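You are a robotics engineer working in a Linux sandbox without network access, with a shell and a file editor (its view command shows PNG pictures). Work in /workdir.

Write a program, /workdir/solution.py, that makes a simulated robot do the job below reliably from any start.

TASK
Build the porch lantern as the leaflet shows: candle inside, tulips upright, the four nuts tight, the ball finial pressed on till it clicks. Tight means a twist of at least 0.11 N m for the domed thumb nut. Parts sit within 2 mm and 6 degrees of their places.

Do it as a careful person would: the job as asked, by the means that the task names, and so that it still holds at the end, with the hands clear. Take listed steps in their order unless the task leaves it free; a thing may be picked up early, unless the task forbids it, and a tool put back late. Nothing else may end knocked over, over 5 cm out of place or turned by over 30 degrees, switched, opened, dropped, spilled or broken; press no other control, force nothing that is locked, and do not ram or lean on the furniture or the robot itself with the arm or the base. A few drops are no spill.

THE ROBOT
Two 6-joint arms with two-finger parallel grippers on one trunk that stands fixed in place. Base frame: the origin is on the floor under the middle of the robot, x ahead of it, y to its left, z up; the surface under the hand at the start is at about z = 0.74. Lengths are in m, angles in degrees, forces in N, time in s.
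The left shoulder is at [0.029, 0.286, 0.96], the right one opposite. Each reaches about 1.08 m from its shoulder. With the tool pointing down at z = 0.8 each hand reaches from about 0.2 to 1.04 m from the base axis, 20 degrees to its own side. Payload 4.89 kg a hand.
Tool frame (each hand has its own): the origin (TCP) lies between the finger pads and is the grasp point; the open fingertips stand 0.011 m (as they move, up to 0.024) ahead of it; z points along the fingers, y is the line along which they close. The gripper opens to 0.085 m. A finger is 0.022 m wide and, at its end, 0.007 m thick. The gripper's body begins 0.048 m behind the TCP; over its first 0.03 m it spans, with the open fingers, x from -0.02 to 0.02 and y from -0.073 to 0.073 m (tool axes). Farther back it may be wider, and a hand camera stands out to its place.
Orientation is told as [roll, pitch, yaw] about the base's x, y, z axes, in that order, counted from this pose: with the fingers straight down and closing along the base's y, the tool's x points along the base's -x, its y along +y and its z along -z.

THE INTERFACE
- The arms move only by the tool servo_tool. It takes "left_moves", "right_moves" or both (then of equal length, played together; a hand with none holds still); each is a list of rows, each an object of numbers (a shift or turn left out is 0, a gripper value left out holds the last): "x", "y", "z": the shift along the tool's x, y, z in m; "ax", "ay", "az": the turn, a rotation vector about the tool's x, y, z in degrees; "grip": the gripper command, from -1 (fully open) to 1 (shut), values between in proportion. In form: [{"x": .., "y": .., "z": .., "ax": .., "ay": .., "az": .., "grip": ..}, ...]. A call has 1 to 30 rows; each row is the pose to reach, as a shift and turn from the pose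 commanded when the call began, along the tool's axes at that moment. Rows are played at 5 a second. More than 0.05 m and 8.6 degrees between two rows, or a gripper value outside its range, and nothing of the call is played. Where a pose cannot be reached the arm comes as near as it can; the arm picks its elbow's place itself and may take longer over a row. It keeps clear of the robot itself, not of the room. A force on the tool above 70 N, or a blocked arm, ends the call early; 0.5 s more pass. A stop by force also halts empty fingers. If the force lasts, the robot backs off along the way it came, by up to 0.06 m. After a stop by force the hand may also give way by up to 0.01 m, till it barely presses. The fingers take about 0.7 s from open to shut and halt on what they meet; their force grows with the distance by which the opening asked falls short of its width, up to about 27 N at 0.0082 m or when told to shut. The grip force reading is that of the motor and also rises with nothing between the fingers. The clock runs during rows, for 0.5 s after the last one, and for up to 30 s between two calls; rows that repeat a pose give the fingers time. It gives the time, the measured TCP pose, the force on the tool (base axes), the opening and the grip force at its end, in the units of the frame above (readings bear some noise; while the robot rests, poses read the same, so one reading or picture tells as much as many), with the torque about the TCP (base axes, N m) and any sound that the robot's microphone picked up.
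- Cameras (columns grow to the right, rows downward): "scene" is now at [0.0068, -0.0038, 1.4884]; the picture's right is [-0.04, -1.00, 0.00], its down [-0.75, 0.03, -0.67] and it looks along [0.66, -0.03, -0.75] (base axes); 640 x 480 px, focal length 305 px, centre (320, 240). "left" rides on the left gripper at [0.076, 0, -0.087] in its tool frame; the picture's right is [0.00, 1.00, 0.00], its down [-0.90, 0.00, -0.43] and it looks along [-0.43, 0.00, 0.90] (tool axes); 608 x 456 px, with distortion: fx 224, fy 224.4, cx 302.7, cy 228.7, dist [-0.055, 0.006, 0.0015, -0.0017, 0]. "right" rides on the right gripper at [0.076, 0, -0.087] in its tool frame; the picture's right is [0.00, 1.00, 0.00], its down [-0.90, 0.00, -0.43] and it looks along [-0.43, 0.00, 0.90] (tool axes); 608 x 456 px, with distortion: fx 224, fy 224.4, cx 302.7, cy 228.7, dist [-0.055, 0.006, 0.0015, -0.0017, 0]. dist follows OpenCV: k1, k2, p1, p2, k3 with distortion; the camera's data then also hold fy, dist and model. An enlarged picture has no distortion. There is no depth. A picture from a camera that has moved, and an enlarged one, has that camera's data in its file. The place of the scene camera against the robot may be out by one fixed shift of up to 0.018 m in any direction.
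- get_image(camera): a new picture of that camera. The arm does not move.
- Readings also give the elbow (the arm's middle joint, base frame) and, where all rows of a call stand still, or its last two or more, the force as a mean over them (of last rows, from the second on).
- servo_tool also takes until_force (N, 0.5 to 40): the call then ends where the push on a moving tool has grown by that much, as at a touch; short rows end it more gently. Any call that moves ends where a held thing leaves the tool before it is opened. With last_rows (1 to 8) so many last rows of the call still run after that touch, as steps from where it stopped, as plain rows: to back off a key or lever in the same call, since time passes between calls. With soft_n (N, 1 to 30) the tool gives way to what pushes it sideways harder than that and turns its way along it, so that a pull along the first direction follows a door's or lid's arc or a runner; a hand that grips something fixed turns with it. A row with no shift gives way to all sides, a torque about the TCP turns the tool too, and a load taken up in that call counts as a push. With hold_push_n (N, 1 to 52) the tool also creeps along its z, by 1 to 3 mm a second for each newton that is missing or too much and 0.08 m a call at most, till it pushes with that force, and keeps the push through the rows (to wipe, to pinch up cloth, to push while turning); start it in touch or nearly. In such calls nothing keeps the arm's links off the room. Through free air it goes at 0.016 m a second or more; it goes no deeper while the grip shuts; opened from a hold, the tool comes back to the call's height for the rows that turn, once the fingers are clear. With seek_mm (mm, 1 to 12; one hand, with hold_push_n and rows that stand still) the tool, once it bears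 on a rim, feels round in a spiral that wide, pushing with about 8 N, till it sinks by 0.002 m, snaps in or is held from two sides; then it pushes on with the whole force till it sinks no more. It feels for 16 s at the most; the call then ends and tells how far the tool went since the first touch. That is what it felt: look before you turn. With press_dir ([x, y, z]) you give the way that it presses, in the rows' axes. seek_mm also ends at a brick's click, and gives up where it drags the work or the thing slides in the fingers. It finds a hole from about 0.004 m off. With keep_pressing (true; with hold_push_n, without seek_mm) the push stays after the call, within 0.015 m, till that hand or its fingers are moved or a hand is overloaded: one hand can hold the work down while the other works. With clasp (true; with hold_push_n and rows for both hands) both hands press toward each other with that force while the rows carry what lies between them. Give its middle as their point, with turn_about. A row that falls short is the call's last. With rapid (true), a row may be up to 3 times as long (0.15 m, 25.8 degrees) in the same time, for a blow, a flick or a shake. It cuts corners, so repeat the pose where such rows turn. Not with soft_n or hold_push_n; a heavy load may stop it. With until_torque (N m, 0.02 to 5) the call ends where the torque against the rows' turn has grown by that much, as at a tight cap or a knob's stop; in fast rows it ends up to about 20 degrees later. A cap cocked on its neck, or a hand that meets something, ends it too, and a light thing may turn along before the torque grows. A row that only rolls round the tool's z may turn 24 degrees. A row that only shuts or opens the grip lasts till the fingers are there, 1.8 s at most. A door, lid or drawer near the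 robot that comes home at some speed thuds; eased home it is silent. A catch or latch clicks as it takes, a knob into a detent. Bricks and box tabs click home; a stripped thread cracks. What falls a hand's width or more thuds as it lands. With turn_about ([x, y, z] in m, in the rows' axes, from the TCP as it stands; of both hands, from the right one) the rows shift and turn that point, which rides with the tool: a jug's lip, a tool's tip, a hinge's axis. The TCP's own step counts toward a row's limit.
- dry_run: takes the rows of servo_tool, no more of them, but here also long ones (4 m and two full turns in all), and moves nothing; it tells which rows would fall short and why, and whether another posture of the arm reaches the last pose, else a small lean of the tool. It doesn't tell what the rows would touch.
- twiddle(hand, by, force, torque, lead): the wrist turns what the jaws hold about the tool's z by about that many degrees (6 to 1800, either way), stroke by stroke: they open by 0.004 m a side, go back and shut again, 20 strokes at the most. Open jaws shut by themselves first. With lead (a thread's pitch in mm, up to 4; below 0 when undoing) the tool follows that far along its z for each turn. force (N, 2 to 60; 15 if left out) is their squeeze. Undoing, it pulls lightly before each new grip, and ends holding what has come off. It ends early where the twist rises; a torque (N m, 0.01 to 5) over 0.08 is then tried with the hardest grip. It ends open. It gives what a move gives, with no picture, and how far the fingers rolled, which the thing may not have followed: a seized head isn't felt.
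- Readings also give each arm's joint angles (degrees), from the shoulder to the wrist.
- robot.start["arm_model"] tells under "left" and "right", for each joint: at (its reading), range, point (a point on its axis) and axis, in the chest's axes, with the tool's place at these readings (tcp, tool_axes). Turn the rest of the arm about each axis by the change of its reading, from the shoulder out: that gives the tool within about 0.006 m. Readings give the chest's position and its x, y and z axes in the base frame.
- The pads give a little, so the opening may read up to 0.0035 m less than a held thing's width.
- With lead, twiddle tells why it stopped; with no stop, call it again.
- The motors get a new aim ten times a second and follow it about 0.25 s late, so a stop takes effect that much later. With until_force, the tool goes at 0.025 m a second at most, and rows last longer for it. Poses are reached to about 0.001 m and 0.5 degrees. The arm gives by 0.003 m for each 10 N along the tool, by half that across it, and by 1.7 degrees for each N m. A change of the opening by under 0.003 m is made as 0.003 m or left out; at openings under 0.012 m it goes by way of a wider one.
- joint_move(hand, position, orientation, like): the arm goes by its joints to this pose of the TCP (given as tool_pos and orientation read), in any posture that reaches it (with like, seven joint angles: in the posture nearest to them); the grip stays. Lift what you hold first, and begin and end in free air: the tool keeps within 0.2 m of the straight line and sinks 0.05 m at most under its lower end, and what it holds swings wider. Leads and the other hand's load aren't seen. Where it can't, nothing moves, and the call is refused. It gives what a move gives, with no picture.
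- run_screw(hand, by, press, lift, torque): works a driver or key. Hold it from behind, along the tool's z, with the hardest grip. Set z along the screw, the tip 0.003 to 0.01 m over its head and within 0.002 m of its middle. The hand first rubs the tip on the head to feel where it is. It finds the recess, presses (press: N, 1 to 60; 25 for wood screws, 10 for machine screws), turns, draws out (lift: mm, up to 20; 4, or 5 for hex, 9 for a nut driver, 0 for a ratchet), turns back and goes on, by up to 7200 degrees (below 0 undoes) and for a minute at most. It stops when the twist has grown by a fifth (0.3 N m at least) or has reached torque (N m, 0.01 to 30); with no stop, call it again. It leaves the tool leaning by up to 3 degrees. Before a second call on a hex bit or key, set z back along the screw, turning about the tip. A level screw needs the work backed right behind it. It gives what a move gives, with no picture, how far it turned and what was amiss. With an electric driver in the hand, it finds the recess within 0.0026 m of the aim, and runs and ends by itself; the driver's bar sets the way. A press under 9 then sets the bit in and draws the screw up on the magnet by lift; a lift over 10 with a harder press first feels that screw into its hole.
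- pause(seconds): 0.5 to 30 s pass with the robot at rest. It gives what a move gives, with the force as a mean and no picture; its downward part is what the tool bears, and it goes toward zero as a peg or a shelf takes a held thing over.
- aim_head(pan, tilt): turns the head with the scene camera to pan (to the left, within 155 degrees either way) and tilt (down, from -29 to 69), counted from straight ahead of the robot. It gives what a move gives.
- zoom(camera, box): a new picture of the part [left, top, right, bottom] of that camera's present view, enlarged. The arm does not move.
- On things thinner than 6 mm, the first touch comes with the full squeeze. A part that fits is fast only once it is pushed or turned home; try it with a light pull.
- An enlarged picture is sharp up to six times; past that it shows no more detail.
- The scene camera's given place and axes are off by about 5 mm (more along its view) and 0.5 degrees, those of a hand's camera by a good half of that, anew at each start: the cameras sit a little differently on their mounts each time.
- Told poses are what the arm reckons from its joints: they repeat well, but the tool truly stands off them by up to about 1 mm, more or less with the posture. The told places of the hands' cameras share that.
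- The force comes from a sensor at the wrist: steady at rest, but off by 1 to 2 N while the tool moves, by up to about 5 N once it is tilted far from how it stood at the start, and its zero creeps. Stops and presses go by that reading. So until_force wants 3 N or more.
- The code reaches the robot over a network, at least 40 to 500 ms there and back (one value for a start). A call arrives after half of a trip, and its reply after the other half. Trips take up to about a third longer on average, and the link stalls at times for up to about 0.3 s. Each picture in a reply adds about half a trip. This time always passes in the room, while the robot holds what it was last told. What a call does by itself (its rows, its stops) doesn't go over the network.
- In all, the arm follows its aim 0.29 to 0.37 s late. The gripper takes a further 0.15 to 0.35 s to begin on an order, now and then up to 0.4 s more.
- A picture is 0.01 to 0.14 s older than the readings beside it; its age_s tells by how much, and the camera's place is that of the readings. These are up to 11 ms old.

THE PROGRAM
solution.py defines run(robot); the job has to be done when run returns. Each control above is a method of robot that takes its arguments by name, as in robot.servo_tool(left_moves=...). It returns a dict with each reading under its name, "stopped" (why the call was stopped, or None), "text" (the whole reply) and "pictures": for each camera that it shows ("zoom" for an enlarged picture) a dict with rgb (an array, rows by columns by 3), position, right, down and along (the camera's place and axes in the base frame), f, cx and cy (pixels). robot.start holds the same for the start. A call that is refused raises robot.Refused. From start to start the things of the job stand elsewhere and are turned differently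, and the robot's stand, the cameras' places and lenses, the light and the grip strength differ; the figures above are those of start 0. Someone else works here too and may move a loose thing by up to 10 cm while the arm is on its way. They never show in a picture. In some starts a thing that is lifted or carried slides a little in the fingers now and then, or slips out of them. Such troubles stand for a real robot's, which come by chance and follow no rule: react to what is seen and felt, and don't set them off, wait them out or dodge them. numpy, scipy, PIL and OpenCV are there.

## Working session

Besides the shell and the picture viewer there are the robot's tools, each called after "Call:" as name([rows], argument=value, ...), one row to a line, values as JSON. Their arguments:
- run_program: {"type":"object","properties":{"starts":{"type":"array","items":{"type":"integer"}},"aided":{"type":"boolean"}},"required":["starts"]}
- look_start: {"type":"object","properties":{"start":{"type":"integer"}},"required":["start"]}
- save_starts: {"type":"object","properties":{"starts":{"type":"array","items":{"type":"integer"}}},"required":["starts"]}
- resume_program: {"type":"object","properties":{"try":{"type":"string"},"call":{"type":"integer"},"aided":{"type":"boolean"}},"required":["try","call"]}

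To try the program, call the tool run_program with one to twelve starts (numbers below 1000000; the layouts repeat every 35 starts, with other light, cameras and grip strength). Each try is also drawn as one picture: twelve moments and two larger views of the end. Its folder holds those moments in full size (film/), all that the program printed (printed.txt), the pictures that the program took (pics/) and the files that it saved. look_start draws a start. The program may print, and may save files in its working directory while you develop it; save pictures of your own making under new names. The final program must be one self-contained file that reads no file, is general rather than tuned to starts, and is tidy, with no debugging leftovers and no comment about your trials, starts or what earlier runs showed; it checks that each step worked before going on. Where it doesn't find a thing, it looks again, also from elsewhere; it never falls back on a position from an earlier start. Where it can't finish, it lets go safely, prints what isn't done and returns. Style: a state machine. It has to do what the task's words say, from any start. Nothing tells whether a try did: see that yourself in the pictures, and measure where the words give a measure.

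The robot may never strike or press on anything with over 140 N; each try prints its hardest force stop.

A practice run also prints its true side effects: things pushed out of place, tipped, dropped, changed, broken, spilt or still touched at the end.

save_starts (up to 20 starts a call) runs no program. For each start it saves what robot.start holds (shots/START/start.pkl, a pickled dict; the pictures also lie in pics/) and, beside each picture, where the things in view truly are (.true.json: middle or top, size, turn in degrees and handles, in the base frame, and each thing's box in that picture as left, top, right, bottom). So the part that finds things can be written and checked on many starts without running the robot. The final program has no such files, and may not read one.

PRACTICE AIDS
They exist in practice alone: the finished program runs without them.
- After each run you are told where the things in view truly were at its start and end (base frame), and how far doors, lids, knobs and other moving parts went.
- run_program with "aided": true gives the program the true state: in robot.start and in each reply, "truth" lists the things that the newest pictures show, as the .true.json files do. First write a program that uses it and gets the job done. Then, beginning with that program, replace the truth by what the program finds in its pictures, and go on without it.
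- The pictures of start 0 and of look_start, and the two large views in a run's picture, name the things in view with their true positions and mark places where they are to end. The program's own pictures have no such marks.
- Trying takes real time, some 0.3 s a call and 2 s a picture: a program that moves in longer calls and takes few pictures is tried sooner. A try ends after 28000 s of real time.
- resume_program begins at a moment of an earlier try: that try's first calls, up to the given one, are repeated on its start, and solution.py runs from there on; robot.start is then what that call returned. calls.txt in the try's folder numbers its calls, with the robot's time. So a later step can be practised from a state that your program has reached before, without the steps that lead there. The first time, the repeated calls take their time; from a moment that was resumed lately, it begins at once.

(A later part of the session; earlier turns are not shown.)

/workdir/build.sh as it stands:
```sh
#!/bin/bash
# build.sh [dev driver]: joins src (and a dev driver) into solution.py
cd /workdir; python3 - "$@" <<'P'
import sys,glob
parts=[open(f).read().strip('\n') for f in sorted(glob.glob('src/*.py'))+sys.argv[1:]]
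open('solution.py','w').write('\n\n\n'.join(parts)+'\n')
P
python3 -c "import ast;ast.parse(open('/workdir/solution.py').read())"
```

```bash
cd /workdir; cat src/f_station.py src/g_plan.py
```

```text
# ---------------------------------------------------------------- looking round

def around(thing, margin):
    """Points that frame a part with a margin."""
    corners = apply(thing.T, thing.shape.corners)
    return corners + margin * unit(corners - thing.middle)


class Station:
    """Both arms at the bench: they keep out of each other's way and keep track of what is there."""

    def __init__(self, robot):
        self.readings = dict(robot.start)
        self.arms = [Arm(robot, self.readings, side) for side in ("left", "right")]
        self.bench = Bench()
        self.first_picture = robot.start["pictures"]["scene"]

    def other(self, arm):
        return self.arms[1 - self.arms.index(arm)]

    def obstacles(self, arm, without=None):
        return Bodies(self.bench.things(without) + self.bench.room() + self.other(arm).parts(self.other(arm).T))

    def travel(self, arm, goal):
        if not arm.travel(goal, self.obstacles(arm)):
            raise Trouble(f"no clear way for the {arm.side} arm")

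    def try_travel(self, arm, goal):
        """Goes to a pose if there is room at it and a clear way to it."""
        obstacles = self.obstacles(arm)
        return not arm.shuns(goal) and arm.fits([goal], obstacles, 14.0) and arm.travel(goal, obstacles)

    def unbar(self):
        for arm in self.arms:
            arm.barred.clear()

    def park(self, arm):
        """Puts a hand high at its own end of the mat."""
        if arm.home is None:
            room, (_, middle, top) = Bodies(self.bench.room()), self.bench.mat[:3, 3]
            places = itertools.product((450, 400, 350, 300), (480, 560, 640), (330, 380))
            poses = (pose((x, middle + arm.sign * aside, top + height), upright(0)) for aside, x, height in places)
            arm.home = next((T for T in poses if arm.fits([T], room, 40.0)), arm.T)
        if gap(arm.T, arm.home)[0] > 10:
            self.travel(arm, arm.home)

    def employ(self, arm):
        self.park(self.other(arm))
        return arm

    def nearer_first(self, point):
        return sorted(self.arms, key=lambda arm: -arm.sign * point[1])

    def find_mat(self):
        """Roughly finds the mat and the leaflet with the head's camera."""
        picture, bench, head = self.first_picture, self.bench, self.arms[0]
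        for pan, tilt in ((0, 50), (-15, 45), (15, 45), (0, 35), (0, 62), (0, 48)):
            view = View(picture)
            rough = scan([view], MAT, [level(0, 0, 0, yaw) for yaw in range(-15, 16, 3)],
                         grid((250, 900), (-300, 300), 12) + (TABLE_GUESS + MAT_THICKNESS) * Z, 12, 3)
            best = best_of(fit([view], MAT, T, (30, 30, 0.1, 0.01, 0.01, 5), 20) for T in rough)
            if best.merit > 0.25:
                bench.mat = best.T
                bench.find_leaflet([view])
                return
            head.call("aim_head", pan=pan, tilt=tilt)
            picture = head.call("get_image", camera="scene")["pictures"]["scene"]
        raise Trouble("the mat is not in sight")

    def overhead(self, arm, spot, half=(205, 150), height=290.0, yaws=(0, 40, -40, 90, -90)):
        """A picture of a patch of the bench from above; None if the hand can't get there."""
        for lean, yaw in itertools.product((0, 15, 30), yaws):
            axes = arm.leaning(spot, upright(yaw_of(self.bench.mat) + yaw), lean)
            if self.try_travel(arm, pose(spot - axes @ (0.15 * height, 0, height), axes)):
                return arm.look(spot + rectangle(*half, 0) @ self.bench.mat[:3, :3].T)
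        return None

    def find_base(self, arm):
        bench = self.bench
        for offset in ((0, 0), (-40, 90), (-40, -90), (-40, 220), (-40, -220)):
            view = self.overhead(arm, apply(bench.mat, (*offset, 0)), (230, 200), 330.0)
            if view:
                places = bench.around(apply(bench.mat, (*offset, 0)), 200, 6)
                found = bench.search_base([view], places, 6)
                if found is not None:
                    bench.base = found
                    return view
        raise Trouble("the base is not in sight")

    def calibrate_camera(self, arm):
        """Measures how the camera sits on the hand, by looking at the base from all round."""
        bench = self.bench
        views = [self.find_base(self.employ(arm))]
        plate = apply(bench.base, (0, 0, 50))
        for yaw, tilt in ((0, 0), (-70, 25), (-140, 0), (-70, -20), (0, 25), (70, -20), (140, 0), (70, 25)):
            for share, lean, distance in itertools.product((1, 0), (0, 15, 30), (205, 250)):
                axes = arm.leaning(plate, upright(arm.sign * yaw) @ turn(Y, tilt * share), lean)
                if self.try_travel(arm, pose(plate - distance * axes[:, 2], axes)):
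                    views.append(arm.look(apply(bench.base, BASE.corners * (1.25, 1.25, 1.05))))
                    break
        correction, base = calibrate(views, BASE, bench.base, arm.correction)
        if correction is None:
            raise Trouble(f"the {arm.side} camera could not be calibrated")
        arm.correction, arm.calibrated = correction, True
        note("calibrated", arm.side, desc(correction), desc(base))
        bench.base = level(*base[:3, 3], yaw_of(base))
        bench.mat[2, 3] = bench.base[2, 3]

    def survey(self):
        """Finds the whole kit."""
        bench, views = self.bench, []
        for arm in self.arms:
            if not arm.calibrated:
                self.calibrate_camera(arm)
            for x, y in ((35, 95), (-25, 280)):
                views.append(self.overhead(self.employ(arm), apply(bench.mat, (x, arm.sign * y, 0)), (235, 150)))
        views = [view for view in views if view]
        bench.refine_mat(views)
        for shape in KIT:
            places = bench.everywhere(step_for(shape), -15 if shape in (FRAME, PANEL, POST) else 80)
            bench.search(views, shape, places, step_for(shape), bench.missing(shape))
        bench.surveyed = True
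        return views

    def peer(self, arm, thing, unlike):
        """A close picture of a part, as free of cover as can be and from another side than the yaw `unlike`; or none."""
        points, screens, options = apply(thing.T, thing.shape.filling), self.bench.screens(thing), []
        for yaw, lean in itertools.product(range(-150, 151, 30), (0, 20)):
            axes = arm.leaning(thing.middle, upright(yaw_of(self.bench.mat) + yaw), lean)
            distance = (self.bench.skyline() + 45 - thing.middle[2]) / -axes[2, 2]
            goal = pose(thing.middle - axes @ (-5, 0, distance), axes)
            eye = apply(goal @ arm.mount, np.zeros(3))
            worth = -6 * hidden_from(eye, points, screens).mean() + min(abs(wrap(yaw - unlike)), 80) / 80
            options.append((worth - lean / 30 - abs(wrap(yaw - unlike)) / 400 - abs(yaw) / 400, goal))
        for _, goal in sorted(options, key=lambda option: -option[0]):
            if self.try_travel(arm, goal):
                return [arm.look(around(thing, 25))]
        return []

    def overviews(self, spot, half, yaws):
        """Pictures of a patch of the bench with the hand turned different ways, by whichever arm gets there."""
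        for arm in self.nearer_first(spot):
            spread = [np.array(self.bench.mat[:3, :3] @ turn(Z, yaw) @ X) * 40 for yaw in yaws]
            views = [self.overhead(self.employ(arm), spot + aside, (half, half), yaws=(yaw, yaw + 40, yaw - 40))
                     for yaw, aside in zip(yaws, spread)]
            if any(views):
                return [view for view in views if view]
        return []

    def measure(self, views, thing):
        """Finds a loose part's exact pose; the last view counts most, as the part may have moved since the others."""
        screens = self.bench.screens(thing)
        best = self.bench.refine(views[-1:], thing.shape, thing.T, screens)
        if len(views) > 1 and best.merit > PLAUSIBLE:
            both = self.bench.refine(views, thing.shape, thing.T, screens)
            best = both if both.merit > best.merit - 0.15 else best
        note("measure", thing.shape.name, desc(best.T), best.score, best.colour, best.count)
        keep(views[-1:], [(thing.shape, best.T)], screens)
        if best.merit < PLAUSIBLE:
            self.bench.lose(thing)
            raise Trouble(f"the {thing.shape.name} is not where it was")
        thing.T = best.T

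    def measure_held(self, arm, view=None):
        """Finds how the part sits between the fingers: about as it was taken, unless it has slid down in them."""
        shape, screens = arm.held.shape, self.bench.screens()
        view = view or arm.look(around(Thing(shape, arm.T @ arm.held.T), 14))
        expected, pivot, axes = view.tool @ arm.taken, inverse(arm.taken)[:3, 3], view.tool[:3, :3]
        firm = fit([view], shape, expected, (0.5, 0.6, 0.4, 0.4, min(0.8, 35 / shape.radius), 0.6), 2.0, screens, pivot, axes)
        slid = best_of(fit([view], shape, shifted(expected, -drop * Z), (1.2, 0.6, 3, 0.6, 4, 0.6), 3.0, screens, pivot, axes)
                       for drop in range(-2, 24, 4))
        best = slid if slid.merit > firm.merit + (0.06 if slid.T[2, 3] < firm.T[2, 3] else 0.2) else firm
        note("held", "SLID" if best is slid else "", desc(inverse(view.tool) @ best.T @ inverse(arm.taken)), best.score, best.colour, best.count, firm.merit, slid.merit)
        keep([view], [(shape, best.T)], screens)
        if best.merit < 0.3:
            raise Trouble(f"the {shape.name} is not in the hand as it was")
        arm.held.T = inverse(view.tool) @ best.T
        if best is slid and gap(best.T, expected)[0] > 2.5:
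            arm.taken = arm.held.T

    def measure_both(self, arm, mouth):
        """Finds the held part and the lantern from the same standpoint; `mouth` is where they are to meet."""
        bench, held = self.bench, Thing(arm.held.shape, arm.T @ arm.held.T)
        views = [arm.look(np.r_[around(held, 12), apply(bench.base, mouth) + circle(20, 0)]),
                 arm.look(around(Thing(bench.lantern(), bench.base), 10))]
        self.measure_held(arm, views[0])
        best = bench.fit_lantern(views, 4.0, [(held.shape.solids, arm.T @ arm.held.T, 1.0)])
        if best.score < 0.45:
            raise Trouble("the lantern is not where it was")
        bench.place_base(best.T, mouth)

    def find_lantern(self, arm, slot):
        """Brings the lantern's place up to date, after a part was put in a slot."""
        bench = self.bench
        view = arm.look(around(Thing(bench.lantern(), bench.base), 25))
        best = bench.fit_lantern([view], 5.0, [(slot.shape.solids, bench.base @ slot.T, 2.0)])
        if best.score < 0.45:
            best = Fit(bench.search_base([view], bench.around(bench.base[:3, 3], 60, 4), 4))
        if best.T is None:
            raise Trouble("the lantern is not where it was")
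        bench.place_base(best.T, slot.T[:3, 3])
        return view

    def measure_fitted(self, arm, slot):
        """Fits a part that was let go at its place."""
        bench, shape, view = self.bench, slot.shape, self.find_lantern(arm, slot)
        others, seat = [(solids, T, 0.0) for solids, T in bench.lantern_parts()], bench.base @ slot.T
        seated = fit([view], shape, seat, (1, 1, 1, 1, 1, 2), 3.0, others)
        raised = best_of(fit([view], shape, shifted(seat, lift * Z), (2, 2, 3, 3, 3, 3), 3.0, others) for lift in (4, 8, 12, 16))
        best = raised if raised.merit > seated.merit + 0.1 else seated
        note("fitted", shape.name, desc(inverse(seat) @ best.T), best.score, best.colour, best.count, seated.merit, raised.merit)
        keep([view], [(shape, best.T)], others)
        return best
# ---------------------------------------------------------------- grips and places

SEAT = PLATE - RECESS
POST_TOP = SEAT + POST_LENGTH
DECK = POST_TOP + FRAME_THICKNESS
BACK = 50.0         # the last, straight stretch of the way to a part


@dataclass(eq=False)
class Slot:
    shape: Shape
    T: np.ndarray       # the part's seat in the base's frame
    entry: float        # how far over its seat the part first meets the lantern
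    sunk: float = 2.5   # a part that gets down to this height has found its place


def leaflet_order():
    """The steps of the leaflet; each is a list of places that may be filled in any order."""
    all_round = lambda shape, T, *depths: [Slot(shape, level(0, 0, 0, 90 * k) @ T, *depths) for k in range(4)]
    return [[Slot(HOLDER, level(0, 0, SEAT), RECESS, 1.6)],
            [Slot(CANDLE, level(0, 0, SEAT + 2.8), 15)],
            all_round(POST, level(50, 50, SEAT), ROD_TOP - SEAT, 1.6),
            all_round(PANEL, level(0, 50, PLATE), POST_TOP - PLATE),
            [Slot(FRAME, level(0, 0, POST_TOP), ROD_TOP - POST_TOP)],
            all_round(NUT, level(50, 50, DECK), ROD_TOP - DECK, 7.5),
            [Slot(ROOF, level(0, 0, DECK - 8), 8, 3.5)],
            [Slot(FINIAL, level(0, 0, DECK - 8 + 53.2), 9.0, 7.0)]]


@dataclass
class Hold:
    """Where the fingers take a kind of part."""
    width: float
    gape: float         # the opening on the way in and out
    height: float       # where the fingers' middle line crosses the part's axis
    depth: float        # how far the fingertips reach past that point
    least_depth: float
    leans: tuple = (0, 15, 30)      # of the fingers to the part's axis, for fitting it; above 0 the camera is low
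    aside: tuple = (0,)


HOLDS = {HOLDER: Hold(43.8, 60, 14, 8, 2), CANDLE: Hold(38, 54, 36, 14, 3, (0, 15)),
         POST: Hold(22.2, 36, 104, 20, 1.5, (0, 15, 30, -15, -30)),
         PANEL: Hold(5.2, 20, 100, 20, 8, (0, 15, 30, 45, -15, -30)),
         FRAME: Hold(35, 50, 10, 16, 5, (0,), (49.5, -49.5)), NUT: Hold(16.2, 27, 10, 7, 0.5, (0,)),
         ROOF: Hold(17.9, 32, 50, 9, 4), FINIAL: Hold(21, 32, 18.5, 9, 3.5)}


@dataclass
class Grip:
    T: np.ndarray       # the tool's pose in the part's frame
    width: float
    gape: float


def grips(thing, floor, *leans):
    """Ways to take a part as it rests, with the fingertips just off the floor."""
    hold, round_grip = HOLDS[thing.shape], thing.shape.spin == 0 or thing.shape is ROOF
    spins = range(0, 360, 15 if round_grip and thing.tilt < 45 else 180 if thing.shape is PANEL else 90)
    out = []
    for lean, spin, aside in itertools.product(leans, spins, hold.aside):
        axes = upright(spin) @ turn(Y, -lean)
        across, closing, along = (thing.T[:3, :3] @ axes)[2]
        if along > -0.35 or abs(closing) > 0.45:
            continue
        height, cosine, sine = hold.height, np.cos(np.radians(lean)), abs(np.sin(np.radians(lean)))
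        for _ in range(2):
            centre = turn(Z, spin) @ (0, aside, height)
            room = apply(thing.T, centre)[2] - floor - 1.0 - 11 * abs(across) - (hold.width / 2 + 7) * abs(closing)
            depth = min(hold.depth - (11 * sine if thing.shape is ROOF else 0), room / -along)
            if abs(lean) < 75 and thing.shape is not FRAME:
                height = max(hold.height, 1.0 + depth * cosine + 11 * sine)
        if depth >= hold.least_depth:
            out.append(Grip(pose(centre + (depth - fingertip(hold.width)) * axes[:, 2], axes), hold.width, hold.gape))
    return out


def end_grips(thing, floor):
    """Ways to take a small lying part by its two ends."""
    out, length = [], 2 * thing.shape.middle[2]
    for (lean, aside), side in itertools.product(((0, 0), (20, 0), (-20, 0), (38, 0), (-38, 0), (0, 6), (0, -6)), (-90, 90)):
        axes = upright(thing.heading + side) @ turn(Y, -lean)
        depth = (thing.middle[2] - floor - 1.0 - 11 * abs(axes[2, 0])) / -axes[2, 2]
        T = pose(thing.middle + axes @ (aside, 0, depth - fingertip(length)), axes)
        if depth >= 2.0:
            out.append(Grip(inverse(thing.T) @ T, length, length + 13))
    return out


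def nips(thing, floor):
    """Ways to catch a small lying part with the very ends of the fingers: too weak to carry it, enough to draw it along."""
    out, hold = [], HOLDS[thing.shape]
    for side, lean in itertools.product((0, 90, 180, 270), (0, 18, -18, 33, -33)):
        point, width = (thing.middle, 2 * thing.shape.middle[2]) if side % 180 else (apply(thing.T, hold.height * Z), hold.width)
        axes = upright(thing.heading + side) @ turn(Y, lean)
        corner = axes @ (-9.5 * np.sign(round(axes[2, 0], 3)), 0, fingertip(width))
        T = pose((*point[:2], floor + 1.0 + 1.5 * abs(axes[2, 0])) - corner, axes)
        out.append(Grip(inverse(thing.T) @ T, width, width + 11))
    return out


def spun(shape, T, step=15):
    """All the poses that put a part in the same place."""
    return [T @ level(0, 0, 0, spin) for spin in range(0, 360, shape.spin or step)]


@dataclass
class Plan:
    arm: Arm
    thing: Thing
    grip: Grip
    goal: np.ndarray        # the part's pose when it is let go
    slot: Slot = None       # None if the part is only moved, to be taken anew
    worth: float = 0.0
    drawn: bool = False     # whether it stays on the bench all the way


class Planner:
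    """Chooses the arm, the grip and the way to put a part, so that nothing is touched."""

    def __init__(self, station, thing):
        self.station, self.bench, self.thing, self.hold = station, station.bench, thing, HOLDS[thing.shape]
        things, room = self.bench.things(thing), self.bench.room()
        self.things, self.room = Bodies(things), Bodies(room)
        self.all = {arm: Bodies(things + room + station.other(arm).parts(station.other(arm).home)) for arm in station.arms}

    def ease(self, arm, grip, part, back=0.0):
        """How well a hand keeps clear at the part, on its way there and while it lifts the part; None if it doesn't."""
        T, bottom = part @ grip.T, Thing(self.thing.shape, part).bottom
        hand = lambda P, sweep=None: Bodies(arm.hand(P, grip.gape), sweep)
        if hand(T).clearance(self.room, 0.3, 0.3) < 0.3 or hand(T).clearance(self.things, 1.0, 1.0) < 1.0:
            return None
        rise, raised = max(self.bench.skyline() + 16 - bottom, 30) * Z, shifted(T, 6 * Z)
        space = hand(raised, rise).clearance(self.things, 10.0, 2.0)
        if back and T[2, 2] > -0.999:
            space = hand(raised, -back * T[:3, 2]).clearance(self.things, space, 2.0)
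            space = hand(moved(T, z=-back), rise).clearance(self.things, space, 2.0)
        if space < 2.0:
            return None
        for P in [T, shifted(T, rise), shifted(T, 0.35 * rise)] + [moved(T, z=-back)] * bool(back):
            links = arm.links(P)
            if links is None or arm.shuns(P) or Bodies(links + [(WRIST, P)]).clearance(self.all[arm], 16.0, 16.0) < 16.0:
                return None
        across = max(0.0, arm.sign * (self.bench.mat[1, 3] - T[1, 3]))
        return space - abs(arm.chain.solve(T)[0][5]) / 120 - norm((T[:3, 3] - arm.chain.points[0])[:2]) / 200 - across / 50

    def takes(self, arms, ways, *leans, at=None):
        """Those of the ways to grip the part that are clear, with their worth, the best first."""
        thing, out = self.thing if at is None else Thing(self.thing.shape, at), []
        for floor in set(self.bench.floor(thing.middle + circle(25, 0, count=8))):
            for arm, grip in itertools.product(arms, ways(thing, floor, *leans)):
                ease = self.ease(arm, grip, thing.T, BACK)
                if ease is not None:
                    out.append((ease + (self.bench.mat[2, 3] - floor) / 8, arm, grip))
        return sorted(out, key=lambda take: -take[0])

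    def puts(self, arm, grip, goals):
        """The part's goal poses that are clear for a grip, with their worth, the best first."""
        eases = [(self.ease(arm, grip, goal), goal) for goal in goals]
        return sorted((put for put in eases if put[0] is not None), key=lambda put: -put[0])

    def fitting(self, arms, slot):
        """A plan that takes the part straight to its slot."""
        if self.thing.tilt > 40:
            return None
        best = None
        for lean in self.hold.leans:
            plans = []
            for ease, arm, grip in self.takes(arms, grips, lean):
                if len(plans) < 8 and (slot.shape.spin or all(plan.arm is not arm for plan in plans)):
                    for more, goal in self.puts(arm, grip, spun(slot.shape, self.bench.base @ slot.T))[:1]:
                        plans.append(Plan(arm, self.thing, grip, goal, slot, ease + more - abs(lean) / 3))
            best = max(filter(None, plans + [best]), key=lambda plan: plan.worth, default=None)
            if best and best.worth > 5:
                break
        return best

    def raising_leans(self):
        """The leans with which a lying part can be stood up, the best first."""
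        return (-65, -72) if self.thing.shape is ROOF else (-55, -62, 40, -48, -68, 33)

    def setting_down(self, arm, grip, tilt):
        """A pose on a free spot of the mat in which a held part can be left, and taken again for its next move."""
        shape, arms = self.thing.shape, self.station.arms
        for spot in self.bench.free_spots(self.thing):
            rests = [shifted(resting(shape, tilt, heading), spot) for heading in range(0, 360, 30)]
            for ease, goal in self.puts(arm, grip, rests):
                again = self.takes(arms, grips, self.raising_leans()[0] if tilt else 0, at=goal)
                if again and again[0][0] > 0:
                    return ease, goal
        return None

    def staging(self, arms):
        """A plan that stands the part up on a free spot or, where it is too cramped for that, moves it there."""
        lying = LYING.get(self.thing.shape, 90.0)
        if self.thing.tilt < 40:
            rounds = [((0, 15, -15, 30, -30), 0.0)]
        elif self.thing.tilt > 150:
            rounds = [((135, -135, 125, -125, 145, -145), lying)]
        else:
            rounds = [((lean,), 0.0) for lean in self.raising_leans()]
            rounds += [((lean, -lean), lying) for lean in (90, 75, 105, 120)]
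            rounds += [((), lying)] * (self.thing.shape in SMALL)
        for rank, (leans, tilt) in enumerate(rounds):
            for ease, arm, grip in self.takes(arms, grips if leans else end_grips, *leans)[:4]:
                put = self.setting_down(arm, grip, tilt)
                if put:
                    return Plan(arm, self.thing, grip, put[1], None, ease + put[0] - 100 - 3 * rank)
        return None

    def drawing(self, arms):
        """A plan that draws a small lying part away from whatever keeps the fingers from getting round it."""
        thing, bench = self.thing, self.bench
        if thing.shape not in SMALL:
            return None
        shifts = np.concatenate([circle(distance, 0) for distance in (20, 35)])
        shifts = shifts[np.argsort(-bench.room_at(thing.middle + shifts, thing))][:10]
        body = lambda sweep: Bodies([(thing.shape.solids, thing.T)], sweep).clearance(self.things, 1.0)
        for shift, (ease, arm, grip) in itertools.product(shifts, self.takes(arms, nips)):
            goal, hand = shifted(thing.T, shift), Bodies(arm.hand(thing.T @ grip.T, grip.width), shift)
            level_way = np.ptp(bench.floor(thing.middle + np.outer(np.linspace(0, 1, 8), shift))) == 0
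            if level_way and body(shift) > body(None) - 1 and hand.clearance(self.things, 0.5) >= 0.5 \
                    and hand.clearance(self.room, 0.2) >= 0.2 and self.puts(arm, grip, [goal]):
                return Plan(arm, thing, grip, goal, None, ease - 200, True)
        return None

    def plan(self, arms, slot=None):
        return (slot and self.fitting(arms, slot)) or self.staging(arms) or self.drawing(arms)
```

```bash
cd /workdir; head -c 29000 src/h_job.py
```

```text
# ---------------------------------------------------------------- the job

TOUCH, FIRM = 4.0, 10.0     # N
PRESS = 32.0                # N, the most that the finial is pressed with
PITCH = 0.8                 # of the rods' thread
TIGHT, SNUG, AMPLE = 0.11, 0.13, 0.15       # N m: the twist that a nut needs, the one aimed at, and the most that is tried
SETBACKS = 12               # that are put up with for one place of the lantern
FEELERS = np.array([(0, 0), (0, 0), (1, 0), (-1, 0), (0, 1), (0, -1), (1.8, 0), (-1.8, 0)])    # along the tool's x and y


class Job:
    """The state machine. Each state is a method that returns the next one, or None at the end."""

    def __init__(self, robot):
        self.station = Station(robot)
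        self.bench = self.station.bench
        self.steps = leaflet_order()
        self.slot = self.plan = None
        self.clearings = 0      # times that a part was moved away from the lantern before its turn
        self.setbacks = 0       # troubles since a part was last fitted
        self.misses = 0         # times that the held part has missed its place
        self.hunts = 0          # searches since a part was last lost or fitted
        self.proud = 0.0        # how far over its seat the part at hand was last seen
        self.fast = False       # whether the nut at hand is tight, or the finial has clicked

    def advance(self, state):
        try:
            return state()
        except Trouble as trouble:
            log(f"{state.__name__}: {trouble}")
            self.setbacks += 1
            if state in (self.abort, self.finish):
                return self.report
            return self.abort if self.setbacks > SETBACKS + 3 else self.recover

    @property
    def arm(self):
        return self.plan.arm

    @property
    def held(self):
        """The part in the hand, where it is now."""
        return Thing(self.arm.held.shape, self.arm.T @ self.arm.held.T)

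    def survey(self):
        self.station.find_mat()
        self.station.survey()
        return self.choose

    def choose(self):
        """Picks the next place to fill, and a part that is handy for it and least needed for the others."""
        self.steps = [step for step in self.steps if step]
        if not self.steps or self.setbacks > SETBACKS:
            return self.finish
        self.slot = max(self.steps[0], key=lambda slot: (self.bench.base @ slot.T)[0, 3])
        things = [thing for thing in self.bench.loose if thing.shape is self.slot.shape]
        if self.bench.lost or not things:
            return self.hunt
        if self.clearing():
            return self.locate
        arms, planners = self.station.arms, [Planner(self.station, thing) for thing in things]
        plans = list(filter(None, (planner.plan(arms, self.slot) for planner in planners)))
        if not plans:
            self.station.unbar()
            raise Trouble(f"no way to take a {self.slot.shape.name}")
        uses = {planner.thing: sum(bool(planner.fitting(arms, slot)) for slot in self.steps[0] if slot is not self.slot)
                for planner in planners}
        self.plan, self.misses = max(plans, key=lambda plan: plan.worth - 10 * uses[plan.thing]), 0
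        return self.locate

    def clearing(self):
        """Plans to move a small part that the lantern would shut in as it grows; tells whether there is one."""
        for thing in self.bench.crowded() if self.slot.shape not in SMALL and self.clearings < 8 else ():
            self.plan = Planner(self.station, thing).plan(self.station.arms)
            if self.plan:
                self.clearings += 1
                return True
        return False

    def hunt(self):
        """Looks for missing parts: round where they were last seen, and then all over the bench."""
        station, bench = self.station, self.bench
        if bench.lost:
            spot = bench.lost.pop().middle * (1, 1, 0) + bench.mat[2, 3] * Z
            views = station.overviews(spot, 190, (0, 110 * np.sign(spot[1] - bench.base[1, 3])))
            places = lambda shape: bench.around(spot, 150, step_for(shape))
        else:
            self.hunts += 1
            if self.hunts > 3:
                return self.finish
            yaw = (0, 100, -100)[self.hunts - 1]
            views = [view for x, y in itertools.product((-90, 90), (-330, -110, 110, 330))
                     for view in station.overviews(apply(bench.mat, (x, y, 0)), 170, (yaw,))]
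            places = lambda shape: bench.everywhere(step_for(shape), 120)
        bench.verify(views)
        for fallen, shape in itertools.product((False, True), KIT):
            if views and bench.missing(shape) and not (fallen and shape in SMALL):
                bench.search(views, shape, places(shape), step_for(shape), bench.missing(shape), fallen)
        bench.lost = [thing for thing in bench.lost if bench.missing(thing.shape)]
        return self.choose

    def locate(self):
        """Measures the part with the hand that is to take it: from above, and then from just before it."""
        station, arm, thing = self.station, self.station.employ(self.arm), self.plan.thing
        yaw = yaw_of(thing.T @ self.plan.grip.T) + 180 - yaw_of(self.bench.mat)
        views = station.peer(arm, thing, yaw)
        if views:
            station.measure(views, thing)
        plan = Planner(station, thing).plan([arm], self.slot if self.slot.shape is thing.shape else None)
        if plan is None:
            raise Trouble(f"no way to take the {thing.shape.name}")
        self.plan, take = plan, thing.T @ plan.grip.T
        note("plan", "fit" if plan.slot else "stage", desc(plan.grip.T), desc(take), plan.worth)
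        arm.set_opening(plan.grip.gape)
        station.travel(arm, moved(take, z=-BACK))
        views.append(arm.look(around(thing, 10)))
        planned = thing.T
        station.measure(views, thing)
        if not thing.shape.spin:
            thing.T = pose(thing.T[:3, 3], swing(planned[:3, 2], thing.T[:3, 2]) @ planned[:3, :3])
        distance, angle = gap(take, thing.T @ plan.grip.T)
        if distance > 5 or angle > 12:
            raise Trouble(f"the {thing.shape.name} has shifted")
        return self.grasp

    def grasp(self):
        arm, thing, grip = self.arm, self.plan.thing, self.plan.grip
        take = thing.T @ grip.T
        arm.settle(moved(take, z=-BACK), 0.8)
        if arm.play(arm.line(moved(take, z=-4), 4.5) + arm.line(take, 1.5, moved(take, z=-4)) + [take], until_force=TOUCH):
            note("met", desc(inverse(take) @ arm.T))
            if gap(arm.T, take)[0] > 2.5:
                arm.barred.append(take)
                raise Trouble(f"the fingers met something on the way to the {thing.shape.name}")
        arm.shut_on(grip.width)
        note("grasp", arm.read("grip_force"), arm.opening, grip.width, arm.force, desc(inverse(take) @ arm.T))
        if not self.gripping():
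            raise Trouble(f"the fingers missed the {thing.shape.name}")
        self.bench.loose.remove(thing)
        arm.taken = inverse(arm.T) @ thing.T
        arm.held = Thing(thing.shape, arm.taken)
        return self.draw if self.plan.drawn else self.lift

    def draw(self):
        """Draws the gripped part along the bench, to where there is more room round it."""
        self.arm.go(shifted(self.arm.T, (self.plan.goal - self.held.T)[:3, 3] * (1, 1, 0) + 0.5 * Z), 4)
        return self.leave

    def lift(self):
        self.arm.go(shifted(self.arm.T, 30 * Z), 10)
        self.station.measure_held(self.arm)
        if self.held.T[2, 3] < self.plan.thing.T[2, 3] + 22 and self.setbacks < SETBACKS / 2:
            return self.put_back
        return self.carry if self.plan.slot else self.set_down

    def put_back(self):
        """Lowers a part that has slid far down in the fingers to where it was, to take it anew."""
        arm, was = self.arm, self.plan.thing.T
        drop = self.held.T[2, 3] - was[2, 3]
        arm.play(arm.line(shifted(arm.T, -(drop + 3) * Z), 1.2), until_force=TOUCH)
        if self.held.T[2, 3] > was[2, 3] + 4:
            arm.go(shifted(arm.T, 20 * Z), 10)
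            return self.carry if self.plan.slot else self.set_down
        self.plan.goal = was
        return self.leave

    def gripping(self):
        return -3.5 < self.arm.opening - self.plan.grip.width < 2.5

    def planner(self):
        """A planner for the part in the hand, and the grip that it now has."""
        return Planner(self.station, self.held), Grip(inverse(self.arm.held.T), self.plan.grip.width, self.plan.grip.gape)

    def carry(self):
        (planner, grip), slot = self.planner(), self.slot
        puts = planner.puts(self.arm, grip, spun(slot.shape, self.bench.base @ slot.T))
        if not puts:
            raise Trouble(f"no way to put the {slot.shape.name}")
        self.plan.goal = inverse(self.bench.base) @ puts[0][1]
        clear = self.bench.skyline() - (self.bench.base @ slot.T)[2, 3]
        if not self.station.try_travel(self.arm, self.over_seat(clear + 28)):
            self.station.travel(self.arm, self.over_seat(clear + 15))
        return self.align

    def over_seat(self, height):
        """The tool pose that has the held part at a height over its seat."""
        feeler = self.arm.T[:3, :2] @ FEELERS[self.misses % len(FEELERS)] * (1, 1, 0)
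        return shifted(self.bench.base @ self.plan.goal, height * Z + feeler) @ inverse(self.arm.held.T)

    def height(self):
        return float(self.held.T[2, 3] - (self.bench.base @ self.slot.T)[2, 3])

    def align(self):
        """Looks at the part and its place together, until the part hangs right over it."""
        arm, slot = self.arm, self.slot
        for _ in range(5):
            self.station.measure_both(arm, slot.T[:3, 3] + slot.entry * Z)
            goal, over = self.over_seat(slot.entry + 5), self.height() - slot.entry
            aside, angle = norm((self.held.T - goal @ arm.held.T)[:2, 3]), gap(arm.T, goal)[1]
            note("align", aside, angle, over)
            if over > 50:
                arm.settle(self.over_seat(self.height()), 1.5)
                arm.go(self.over_seat(slot.entry + 25), 12)
                continue
            if over < 3:
                arm.go(shifted(arm.T, (6 - over) * Z))
            arm.settle(goal, 0.4)
            if aside < 2.5 and angle < 1.5:
                return self.insert
        raise Trouble(f"the {slot.shape.name} could not be lined up")

    def lower(self, force, *stretches):
        """Lowers the held part through (height over its seat, step) till it meets a force; tells whether it did."""
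        poses, start = [], self.arm.T
        for height, step in stretches:
            if self.over_seat(height)[2, 3] < start[2, 3]:
                poses += self.arm.line(self.over_seat(height), step, start)
                start = poses[-1]
        stop = self.arm.play(poses + [start], until_force=force)
        note("lower", bool(stop), round(self.height(), 2), self.arm.force, self.arm.read("torque"))
        if not self.gripping():
            raise Trouble(f"the {self.slot.shape.name} has slipped from the fingers")
        return bool(stop)

    def insert(self):
        """Feels the part into its place; if it lands on a rim, it goes up again to be lined up anew."""
        slot = self.slot
        self.arm.heard, self.fast, engaged = "", False, slot.entry - 12
        if engaged > 6:
            if not self.lower(TOUCH, (engaged, 1.6)) or self.height() < engaged + 6:
                for _ in range(3):
                    if self.height() > slot.sunk:
                        self.lower(FIRM, (5, 5.0), (-4, 1.5))
        elif self.lower(TOUCH, (-4, 1.2)) and slot.shape is NUT and slot.sunk < self.height() < slot.entry - 0.5:
            self.lower(FIRM, (-4, 1.2))
        if self.height() > slot.sunk:
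            return self.missed
        return {NUT: self.run_down, FINIAL: self.press}.get(slot.shape, self.release)

    def missed(self):
        arm, slot = self.arm, self.slot
        self.misses += 1
        if self.misses % len(FEELERS) == 0:
            raise Trouble(f"the {slot.shape.name} sticks {self.height():.1f} mm over its seat")
        arm.go(shifted(arm.T, (slot.entry + 8 - self.height()) * Z), 8)
        return self.align

    def twist(self, angle, torque, lead=0.0):
        """Turns the nut between the fingers, and tells whether it has stood the torque."""
        reply = self.arm.call("twiddle", hand=self.arm.side, by=angle, force=27, torque=torque, lead=lead)
        note("twiddle", angle, torque, reply["fingers rolled"], reply["strokes"], reply["stopped"])
        return "torque asked" in (reply["stopped"] or "")

    def run_down(self):
        """Runs the nut down its rod, until it bears on the frame."""
        self.arm.held = None
        for _ in range(4):
            if self.twist(1800, SNUG, PITCH):
                break
        return self.release

    def tighten(self):
        """Turns the nut on until the wrist feels that it is tight."""
        self.straddle(0.0)
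        felt = 0.0
        for angle in (30, 90, 270, 720):
            if felt < SNUG:
                self.twist(angle, AMPLE)
                felt = max(felt, self.strain())
        log(f"the nut stands {felt:.2f} N m")
        self.fast = felt >= TIGHT
        self.setbacks += not self.fast
        return self.release

    def strain(self):
        """Turns the nut in small steps with the hardest grip, and tells the greatest twist felt."""
        arm, felt = self.arm, []
        start, idle = arm.T, arm.read("torque")[2]
        arm.shut_on(self.plan.grip.width)
        for angle in range(3, 31, 3):
            arm.play([start @ level(0, 0, 0, angle)] * 2)
            felt.append(arm.read("torque")[2])
            if felt[-1] - idle > AMPLE:
                break
        note("strain", arm.read("grip_force"), idle, np.array(felt))
        arm.set_opening(self.plan.grip.gape)
        note("unloaded", arm.read("torque")[2])
        return max(felt) - (idle + arm.read("torque")[2]) / 2

    def ease_off(self):
        """Turns a nut that has stuck high on its rod back a little, to run it down anew."""
        self.setbacks += 1
        self.straddle(self.proud)
        self.twist(-200, 2 * AMPLE, -PITCH)
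        return self.run_down

    def straddle(self, height):
        """Brings the open fingers round the nut on its rod, closing across the lantern's diagonal if they can."""
        arm, seat = self.arm, shifted(self.bench.base @ self.slot.T, height * Z)
        grip = grips(Thing(NUT, seat), seat[2, 3], 0)[0].T
        takes = [seat @ level(0, 0, 0, yaw) @ grip for yaw in (45, 225, 135, 315)]
        for take in sorted(takes[:2], key=lambda T: gap(T, arm.T)[1]) + takes[2:]:
            solved = arm.chain.solve(take)
            if solved and abs(solved[0][5]) < 135 and self.station.try_travel(arm, shifted(take, 33 * Z)):
                self.station.find_lantern(arm, self.slot)
                take = shifted(take, (self.bench.base @ self.slot.T - seat)[:3, 3] * (1, 1, 0))
                arm.settle(shifted(take, 20 * Z), 0.4)
                if not arm.play(arm.line(take, 3.0) + [take], until_force=TOUCH):
                    return
        raise Trouble("no way to get round the nut")

    def press(self):
        """Pushes the finial on, as far as the fingers' hold on it allows."""
        self.lower(PRESS, (-6, 0.6))
        self.fast = self.arm.clicked
        return self.release

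    def push_home(self):
        """Presses on the finial with the shut fingers till it clicks."""
        arm, seat = self.arm, self.bench.base @ self.slot.T
        crown = Thing(FINIAL, seat).top
        axes = swing(arm.T[:3, 2], -Z) @ arm.T[:3, :3]
        at = lambda height: pose((*seat[:2, 3], crown + fingertip(0) + height), axes)
        arm.set_opening(0)
        self.station.travel(arm, at(22))
        arm.settle(at(14), 0.6)
        pressed = arm.play(arm.line(at(-14), 1.0), until_force=PRESS)
        note("push", pressed, arm.heard, arm.T[2, 3] - at(0)[2, 3])
        self.fast = arm.clicked or bool(pressed)
        self.setbacks += not self.fast
        arm.go(at(25), 8)
        return self.release

    def let_go(self):
        arm = self.arm
        arm.set_opening(self.plan.grip.gape)
        arm.held = None
        arm.rise(50)

    def release(self):
        self.let_go()
        return self.check

    def check(self):
        """Looks whether the part sits in its place; if it doesn't, it is taken anew."""
        bench, slot, shape = self.bench, self.slot, self.slot.shape
        best = self.station.measure_fitted(self.arm, slot)
        off = inverse(bench.base @ slot.T) @ best.T
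        self.proud, in_line = off[2, 3], norm(off[:2, 3]) < 3.0 and angle_between(off[:3, 2], Z) < 5
        if best.merit < 0.3:
            bench.lose(Thing(shape, bench.base @ slot.T))
            raise Trouble(f"the {shape.name} is not in its place")
        if shape in SMALL and in_line and self.proud < slot.sunk and not self.fast:
            if self.setbacks > SETBACKS:
                return self.finish
            return self.push_home if shape is FINIAL else self.tighten if self.proud < 2.0 else self.ease_off
        if not in_line or self.proud > 3.5:
            bench.add(shape, best.T)
            raise Trouble(f"the {shape.name} does not sit right")
        bench.fitted.append(Thing(shape, slot.T))
        self.steps[0].remove(slot)
        self.setbacks = self.hunts = 0
        self.station.unbar()
        log(f"fitted a {shape.name}")
        return self.choose

    def set_down(self):
        """Leaves the held part on a free spot of the mat, to be taken anew."""
        arm, goal = self.arm, self.plan.goal
        above = lambda height: shifted(goal, height * Z) @ inverse(arm.held.T)
        self.station.travel(arm, above(25))
        self.station.measure_held(arm)
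        arm.go(above(6), 8)
        stop = arm.play(arm.line(above(-3), 0.8), until_force=3.0)
        note("down", stop, self.held.bottom - self.bench.mat[2, 3], arm.force)
        return self.leave

    def leave(self):
        shape = self.arm.held.shape
        self.bench.add(shape, unspun(shape, self.plan.goal))
        self.setbacks += 0.5
        self.let_go()
        return self.choose

    def recover(self):
        """Brings the working hand up and clear, and looks at what has become of things."""
        station, bench = self.station, self.bench
        if not bench.surveyed:
            return self.survey
        if self.plan is None:
            return self.choose
        arm, spot = self.arm, self.plan.thing.middle
        if arm.held and self.gripping():
            return self.retry
        if arm.held:
            spot = self.held.middle
            bench.lose(self.held)
            arm.held = None
        if arm.T[2, 3] < bench.skyline() + 40:
            arm.set_opening(max(arm.opening, self.plan.grip.gape))
            arm.play(arm.line(shifted(arm.T, (bench.skyline() + 45 - arm.T[2, 3]) * Z), 12))
        self.plan = None
        if not bench.lost:
            bench.verify(station.overviews(spot * (1, 1, 0) + bench.mat[2, 3] * Z, 190, (0,)))
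        return self.choose

    def retry(self):
        """Goes on with a part that is still in the hand, or else sets it down."""
        arm, bench = self.arm, self.bench
        arm.go(shifted(arm.T, max(bench.skyline() + 30 - self.held.bottom, 5) * Z), 8)
        if self.plan.slot and int(self.setbacks) % 2 and self.setbacks <= SETBACKS:
            view = arm.look(apply(bench.base, rectangle(200, 200, 0)))
            view.blockers.append((arm.held.shape.solids, self.held.T, 2.0))
            bench.verify([view])
            return self.carry
        planner, grip = self.planner()
        put = planner.setting_down(arm, grip, 0.0) or planner.setting_down(arm, grip, LYING.get(arm.held.shape, 90.0))
        if put is None:
            raise Trouble(f"no room to set the {arm.held.shape.name} down")
        self.plan.goal, self.plan.slot = put[1], None
        return self.set_down

    def abort(self):
        """Lowers whatever is still in a hand till it rests on something, and lets it go."""
        for arm in self.station.arms:
            if arm.held:
                floor = shifted(arm.T, (self.bench.mat[2, 3] - MAT_THICKNESS - Thing(arm.held.shape, arm.T @ arm.held.T).bottom) * Z)
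                arm.play(arm.line(floor, 4.0), until_force=TOUCH)
                self.let_go()
        return self.finish

    def finish(self):
        for arm in self.station.arms if self.bench.mat is not None else ():
            self.station.park(arm)
        return self.report

    def report(self):
        undone = [slot.shape.name for step in self.steps for slot in step]
        log("not done: " + ", ".join(undone) if undone else "the lantern is built")


def run(robot):
    job = Job(robot)
    state = job.survey
    while state:
        state = job.advance(state)
```

```bash
cd /workdir; cat dev/devlib.py dev/e7.py; ./build.sh dev/devlib.py dev/e7.py; wc solution.py; ls runs | tail -30; free -m
```

```text
import warnings; warnings.simplefilter('ignore')
import pickle,time as _time,copyreg,io,base64,zlib,traceback
_SH={s.name:s for s in (BASE,HOLDER,CANDLE,POST,PANEL,FRAME,NUT,ROOF,FINIAL,MAT,LEAFLET)}
class _P(pickle.Pickler):
    def persistent_id(self,o):
        if isinstance(o,Shape) and _SH.get(o.name) is o: return ('shape',o.name)
        if isinstance(o,list) and o and isinstance(o[0],Solid):
            for k,v in STANDS.items():
                if v is o: return ('stand',k.name)
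        if o is _ROBOT[0] and o is not None: return ('robot',)
        if isinstance(o,type) and globals().get(o.__name__) is o: return ('cls',o.__name__)
        if isinstance(o,View): return ('view',{k:(v if k!='cache' else {}) for k,v in o.__dict__.items()})
        if isinstance(o,np.ndarray) and o.dtype==np.uint8 and o.ndim==3: return ('img',cv2.imencode('.jpg',o,[1,98,cv2.IMWRITE_JPEG_SAMPLING_FACTOR,cv2.IMWRITE_JPEG_SAMPLING_FACTOR_444])[1].tobytes() if _KEEP[0] else o.shape)
class _U(pickle.Unpickler):
    def persistent_load(self,p):
        if p[0]=='shape': return _SH[p[1]]
        if p[0]=='stand': return STANDS[_SH[p[1]]]
        if p[0]=='robot': return _ROBOT[0]
        if p[0]=='cls': return globals()[p[1]]
        if p[0]=='img': return cv2.imdecode(np.frombuffer(p[1],np.uint8),1) if isinstance(p[1],bytes) else np.zeros(p[1],np.uint8)
        if p[0]=='view':
            v=View.__new__(View); v.__dict__.update(p[1]); return v
_ROBOT=[None]; _KEEP=[True]
def dump(o,name,images=True):
    _KEEP[0]=images
    with open(name,'wb') as f: _P(f).dump(o)
def load(name): return _U(open(name,'rb') if isinstance(name,str) else io.BytesIO(name)).load()
def desc(T): return np.r_[T[:3,3],Rotation.from_matrix(T[:3,:3]).as_euler('xyz',degrees=True)].round(2)
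np.set_printoptions(precision=2,suppress=True,linewidth=200)
_LOG=[]
def note(*a,lead='  .'):
    text=' '.join([lead]+[str(round(float(x),2) if isinstance(x,float) else (tuple(round(float(v),2) for v in x) if isinstance(x,tuple) else x)) for x in a])
    if _ROBOT[0] is None: print(text); return
    with open('log.txt','a') as f: f.write(text+'\n')
def log(text):
    note(text,lead='#')
    if _ROBOT[0] is not None and not text.startswith(('found','fitted','the nut stands')): print(text[:150])
_N=[0]; _KEPT=[]
def keep(views,items,others=()):
    if _ROBOT[0] is None: return
    for v in views:
        im=v.rgb[:,:,::-1].copy()
        for sh,T in items:
            for p in outline(v,sh,T,others)[1]: cv2.circle(im,(int(round(p[0]*16)),int(round(p[1]*16))),12,(255,0,255),-1,cv2.LINE_AA,4)
        cv2.imwrite(f'k{_N[0]:03d}_{items[0][0].name}.jpg',im); dump((v,items,others),f'k{_N[0]:03d}.pkl'); _N[0]+=1
class Counting:
    def __init__(s,r): s.r=r; s.start=r.start; s.Refused=r.Refused; s.n=0; s.last={}
    def __getattr__(s,name):
        f=getattr(s.r,name)
        def g(**k):
            s.n+=1; out=f(**k); s.last=out
            extra={k:v for k,v in out.items() if not k.startswith(('left','right','chest','head','text','truth','pictures','time','stopped','fingers rolled','strokes')) and 'times' not in k}
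            if extra: note('EXTRA',name,extra)
            return out
        return g
def drive(robot,until=None,ckpt=None,patch=None):
    robot=Counting(robot); _ROBOT[0]=robot
    if ckpt:
        job,name,robot.n,_N[0]=load(zlib.decompress(base64.b64decode(ckpt))); state=getattr(job,name)
        if patch: patch(job)
    else: job=Job(robot); state=job.survey
    while state:
        note(f'[{robot.n} t={job.station.readings["time"]:.0f} k{_N[0]}] {state.__name__}',job.slot.shape.name if job.slot else '',job.plan.arm.side if job.plan else '',lead='')
        if state.__name__ in('choose','align','insert','tighten','run_down','press','set_down','recover'): 
            job.station.readings.pop('pictures',None); job.station.readings.pop('truth',None)
            dump((job,state.__name__,robot.n,_N[0]),f'ck{robot.n:04d}_{state.__name__}.pkl',False)
        if until and until(job,state): break
        try: state=job.advance(state) if hasattr(job,'advance') else state()
        except Trouble as e: log(f'TROUBLE {e}'); break
    return job
def revive(robot):
    robot=Counting(robot); _ROBOT[0]=robot
    job,name,robot.n,_N[0]=load(zlib.decompress(base64.b64decode(CKPT))); return job
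def run(robot):
    drive(robot,ckpt=globals().get('CKPT'))
  2428  14000 115039 solution.py
016_start13
016_start22
016_start4
017_start13
018_start13
019_start22
020_start22
021_start22
022_start22
023_start22
024_start13
024_start22
024_start4
024_start5
025_start11
025_start13
025_start2
025_start23
025_start4
025_start5
027_start35
027_start36
027_start38
027_start41
027_start42
027_start43
027_start44
027_start45
027_start49
027_start51
               total        used        free      shared  buff/cache   available
Mem:            3984         383        3463          13         380        3601
Swap:              0           0           0
```

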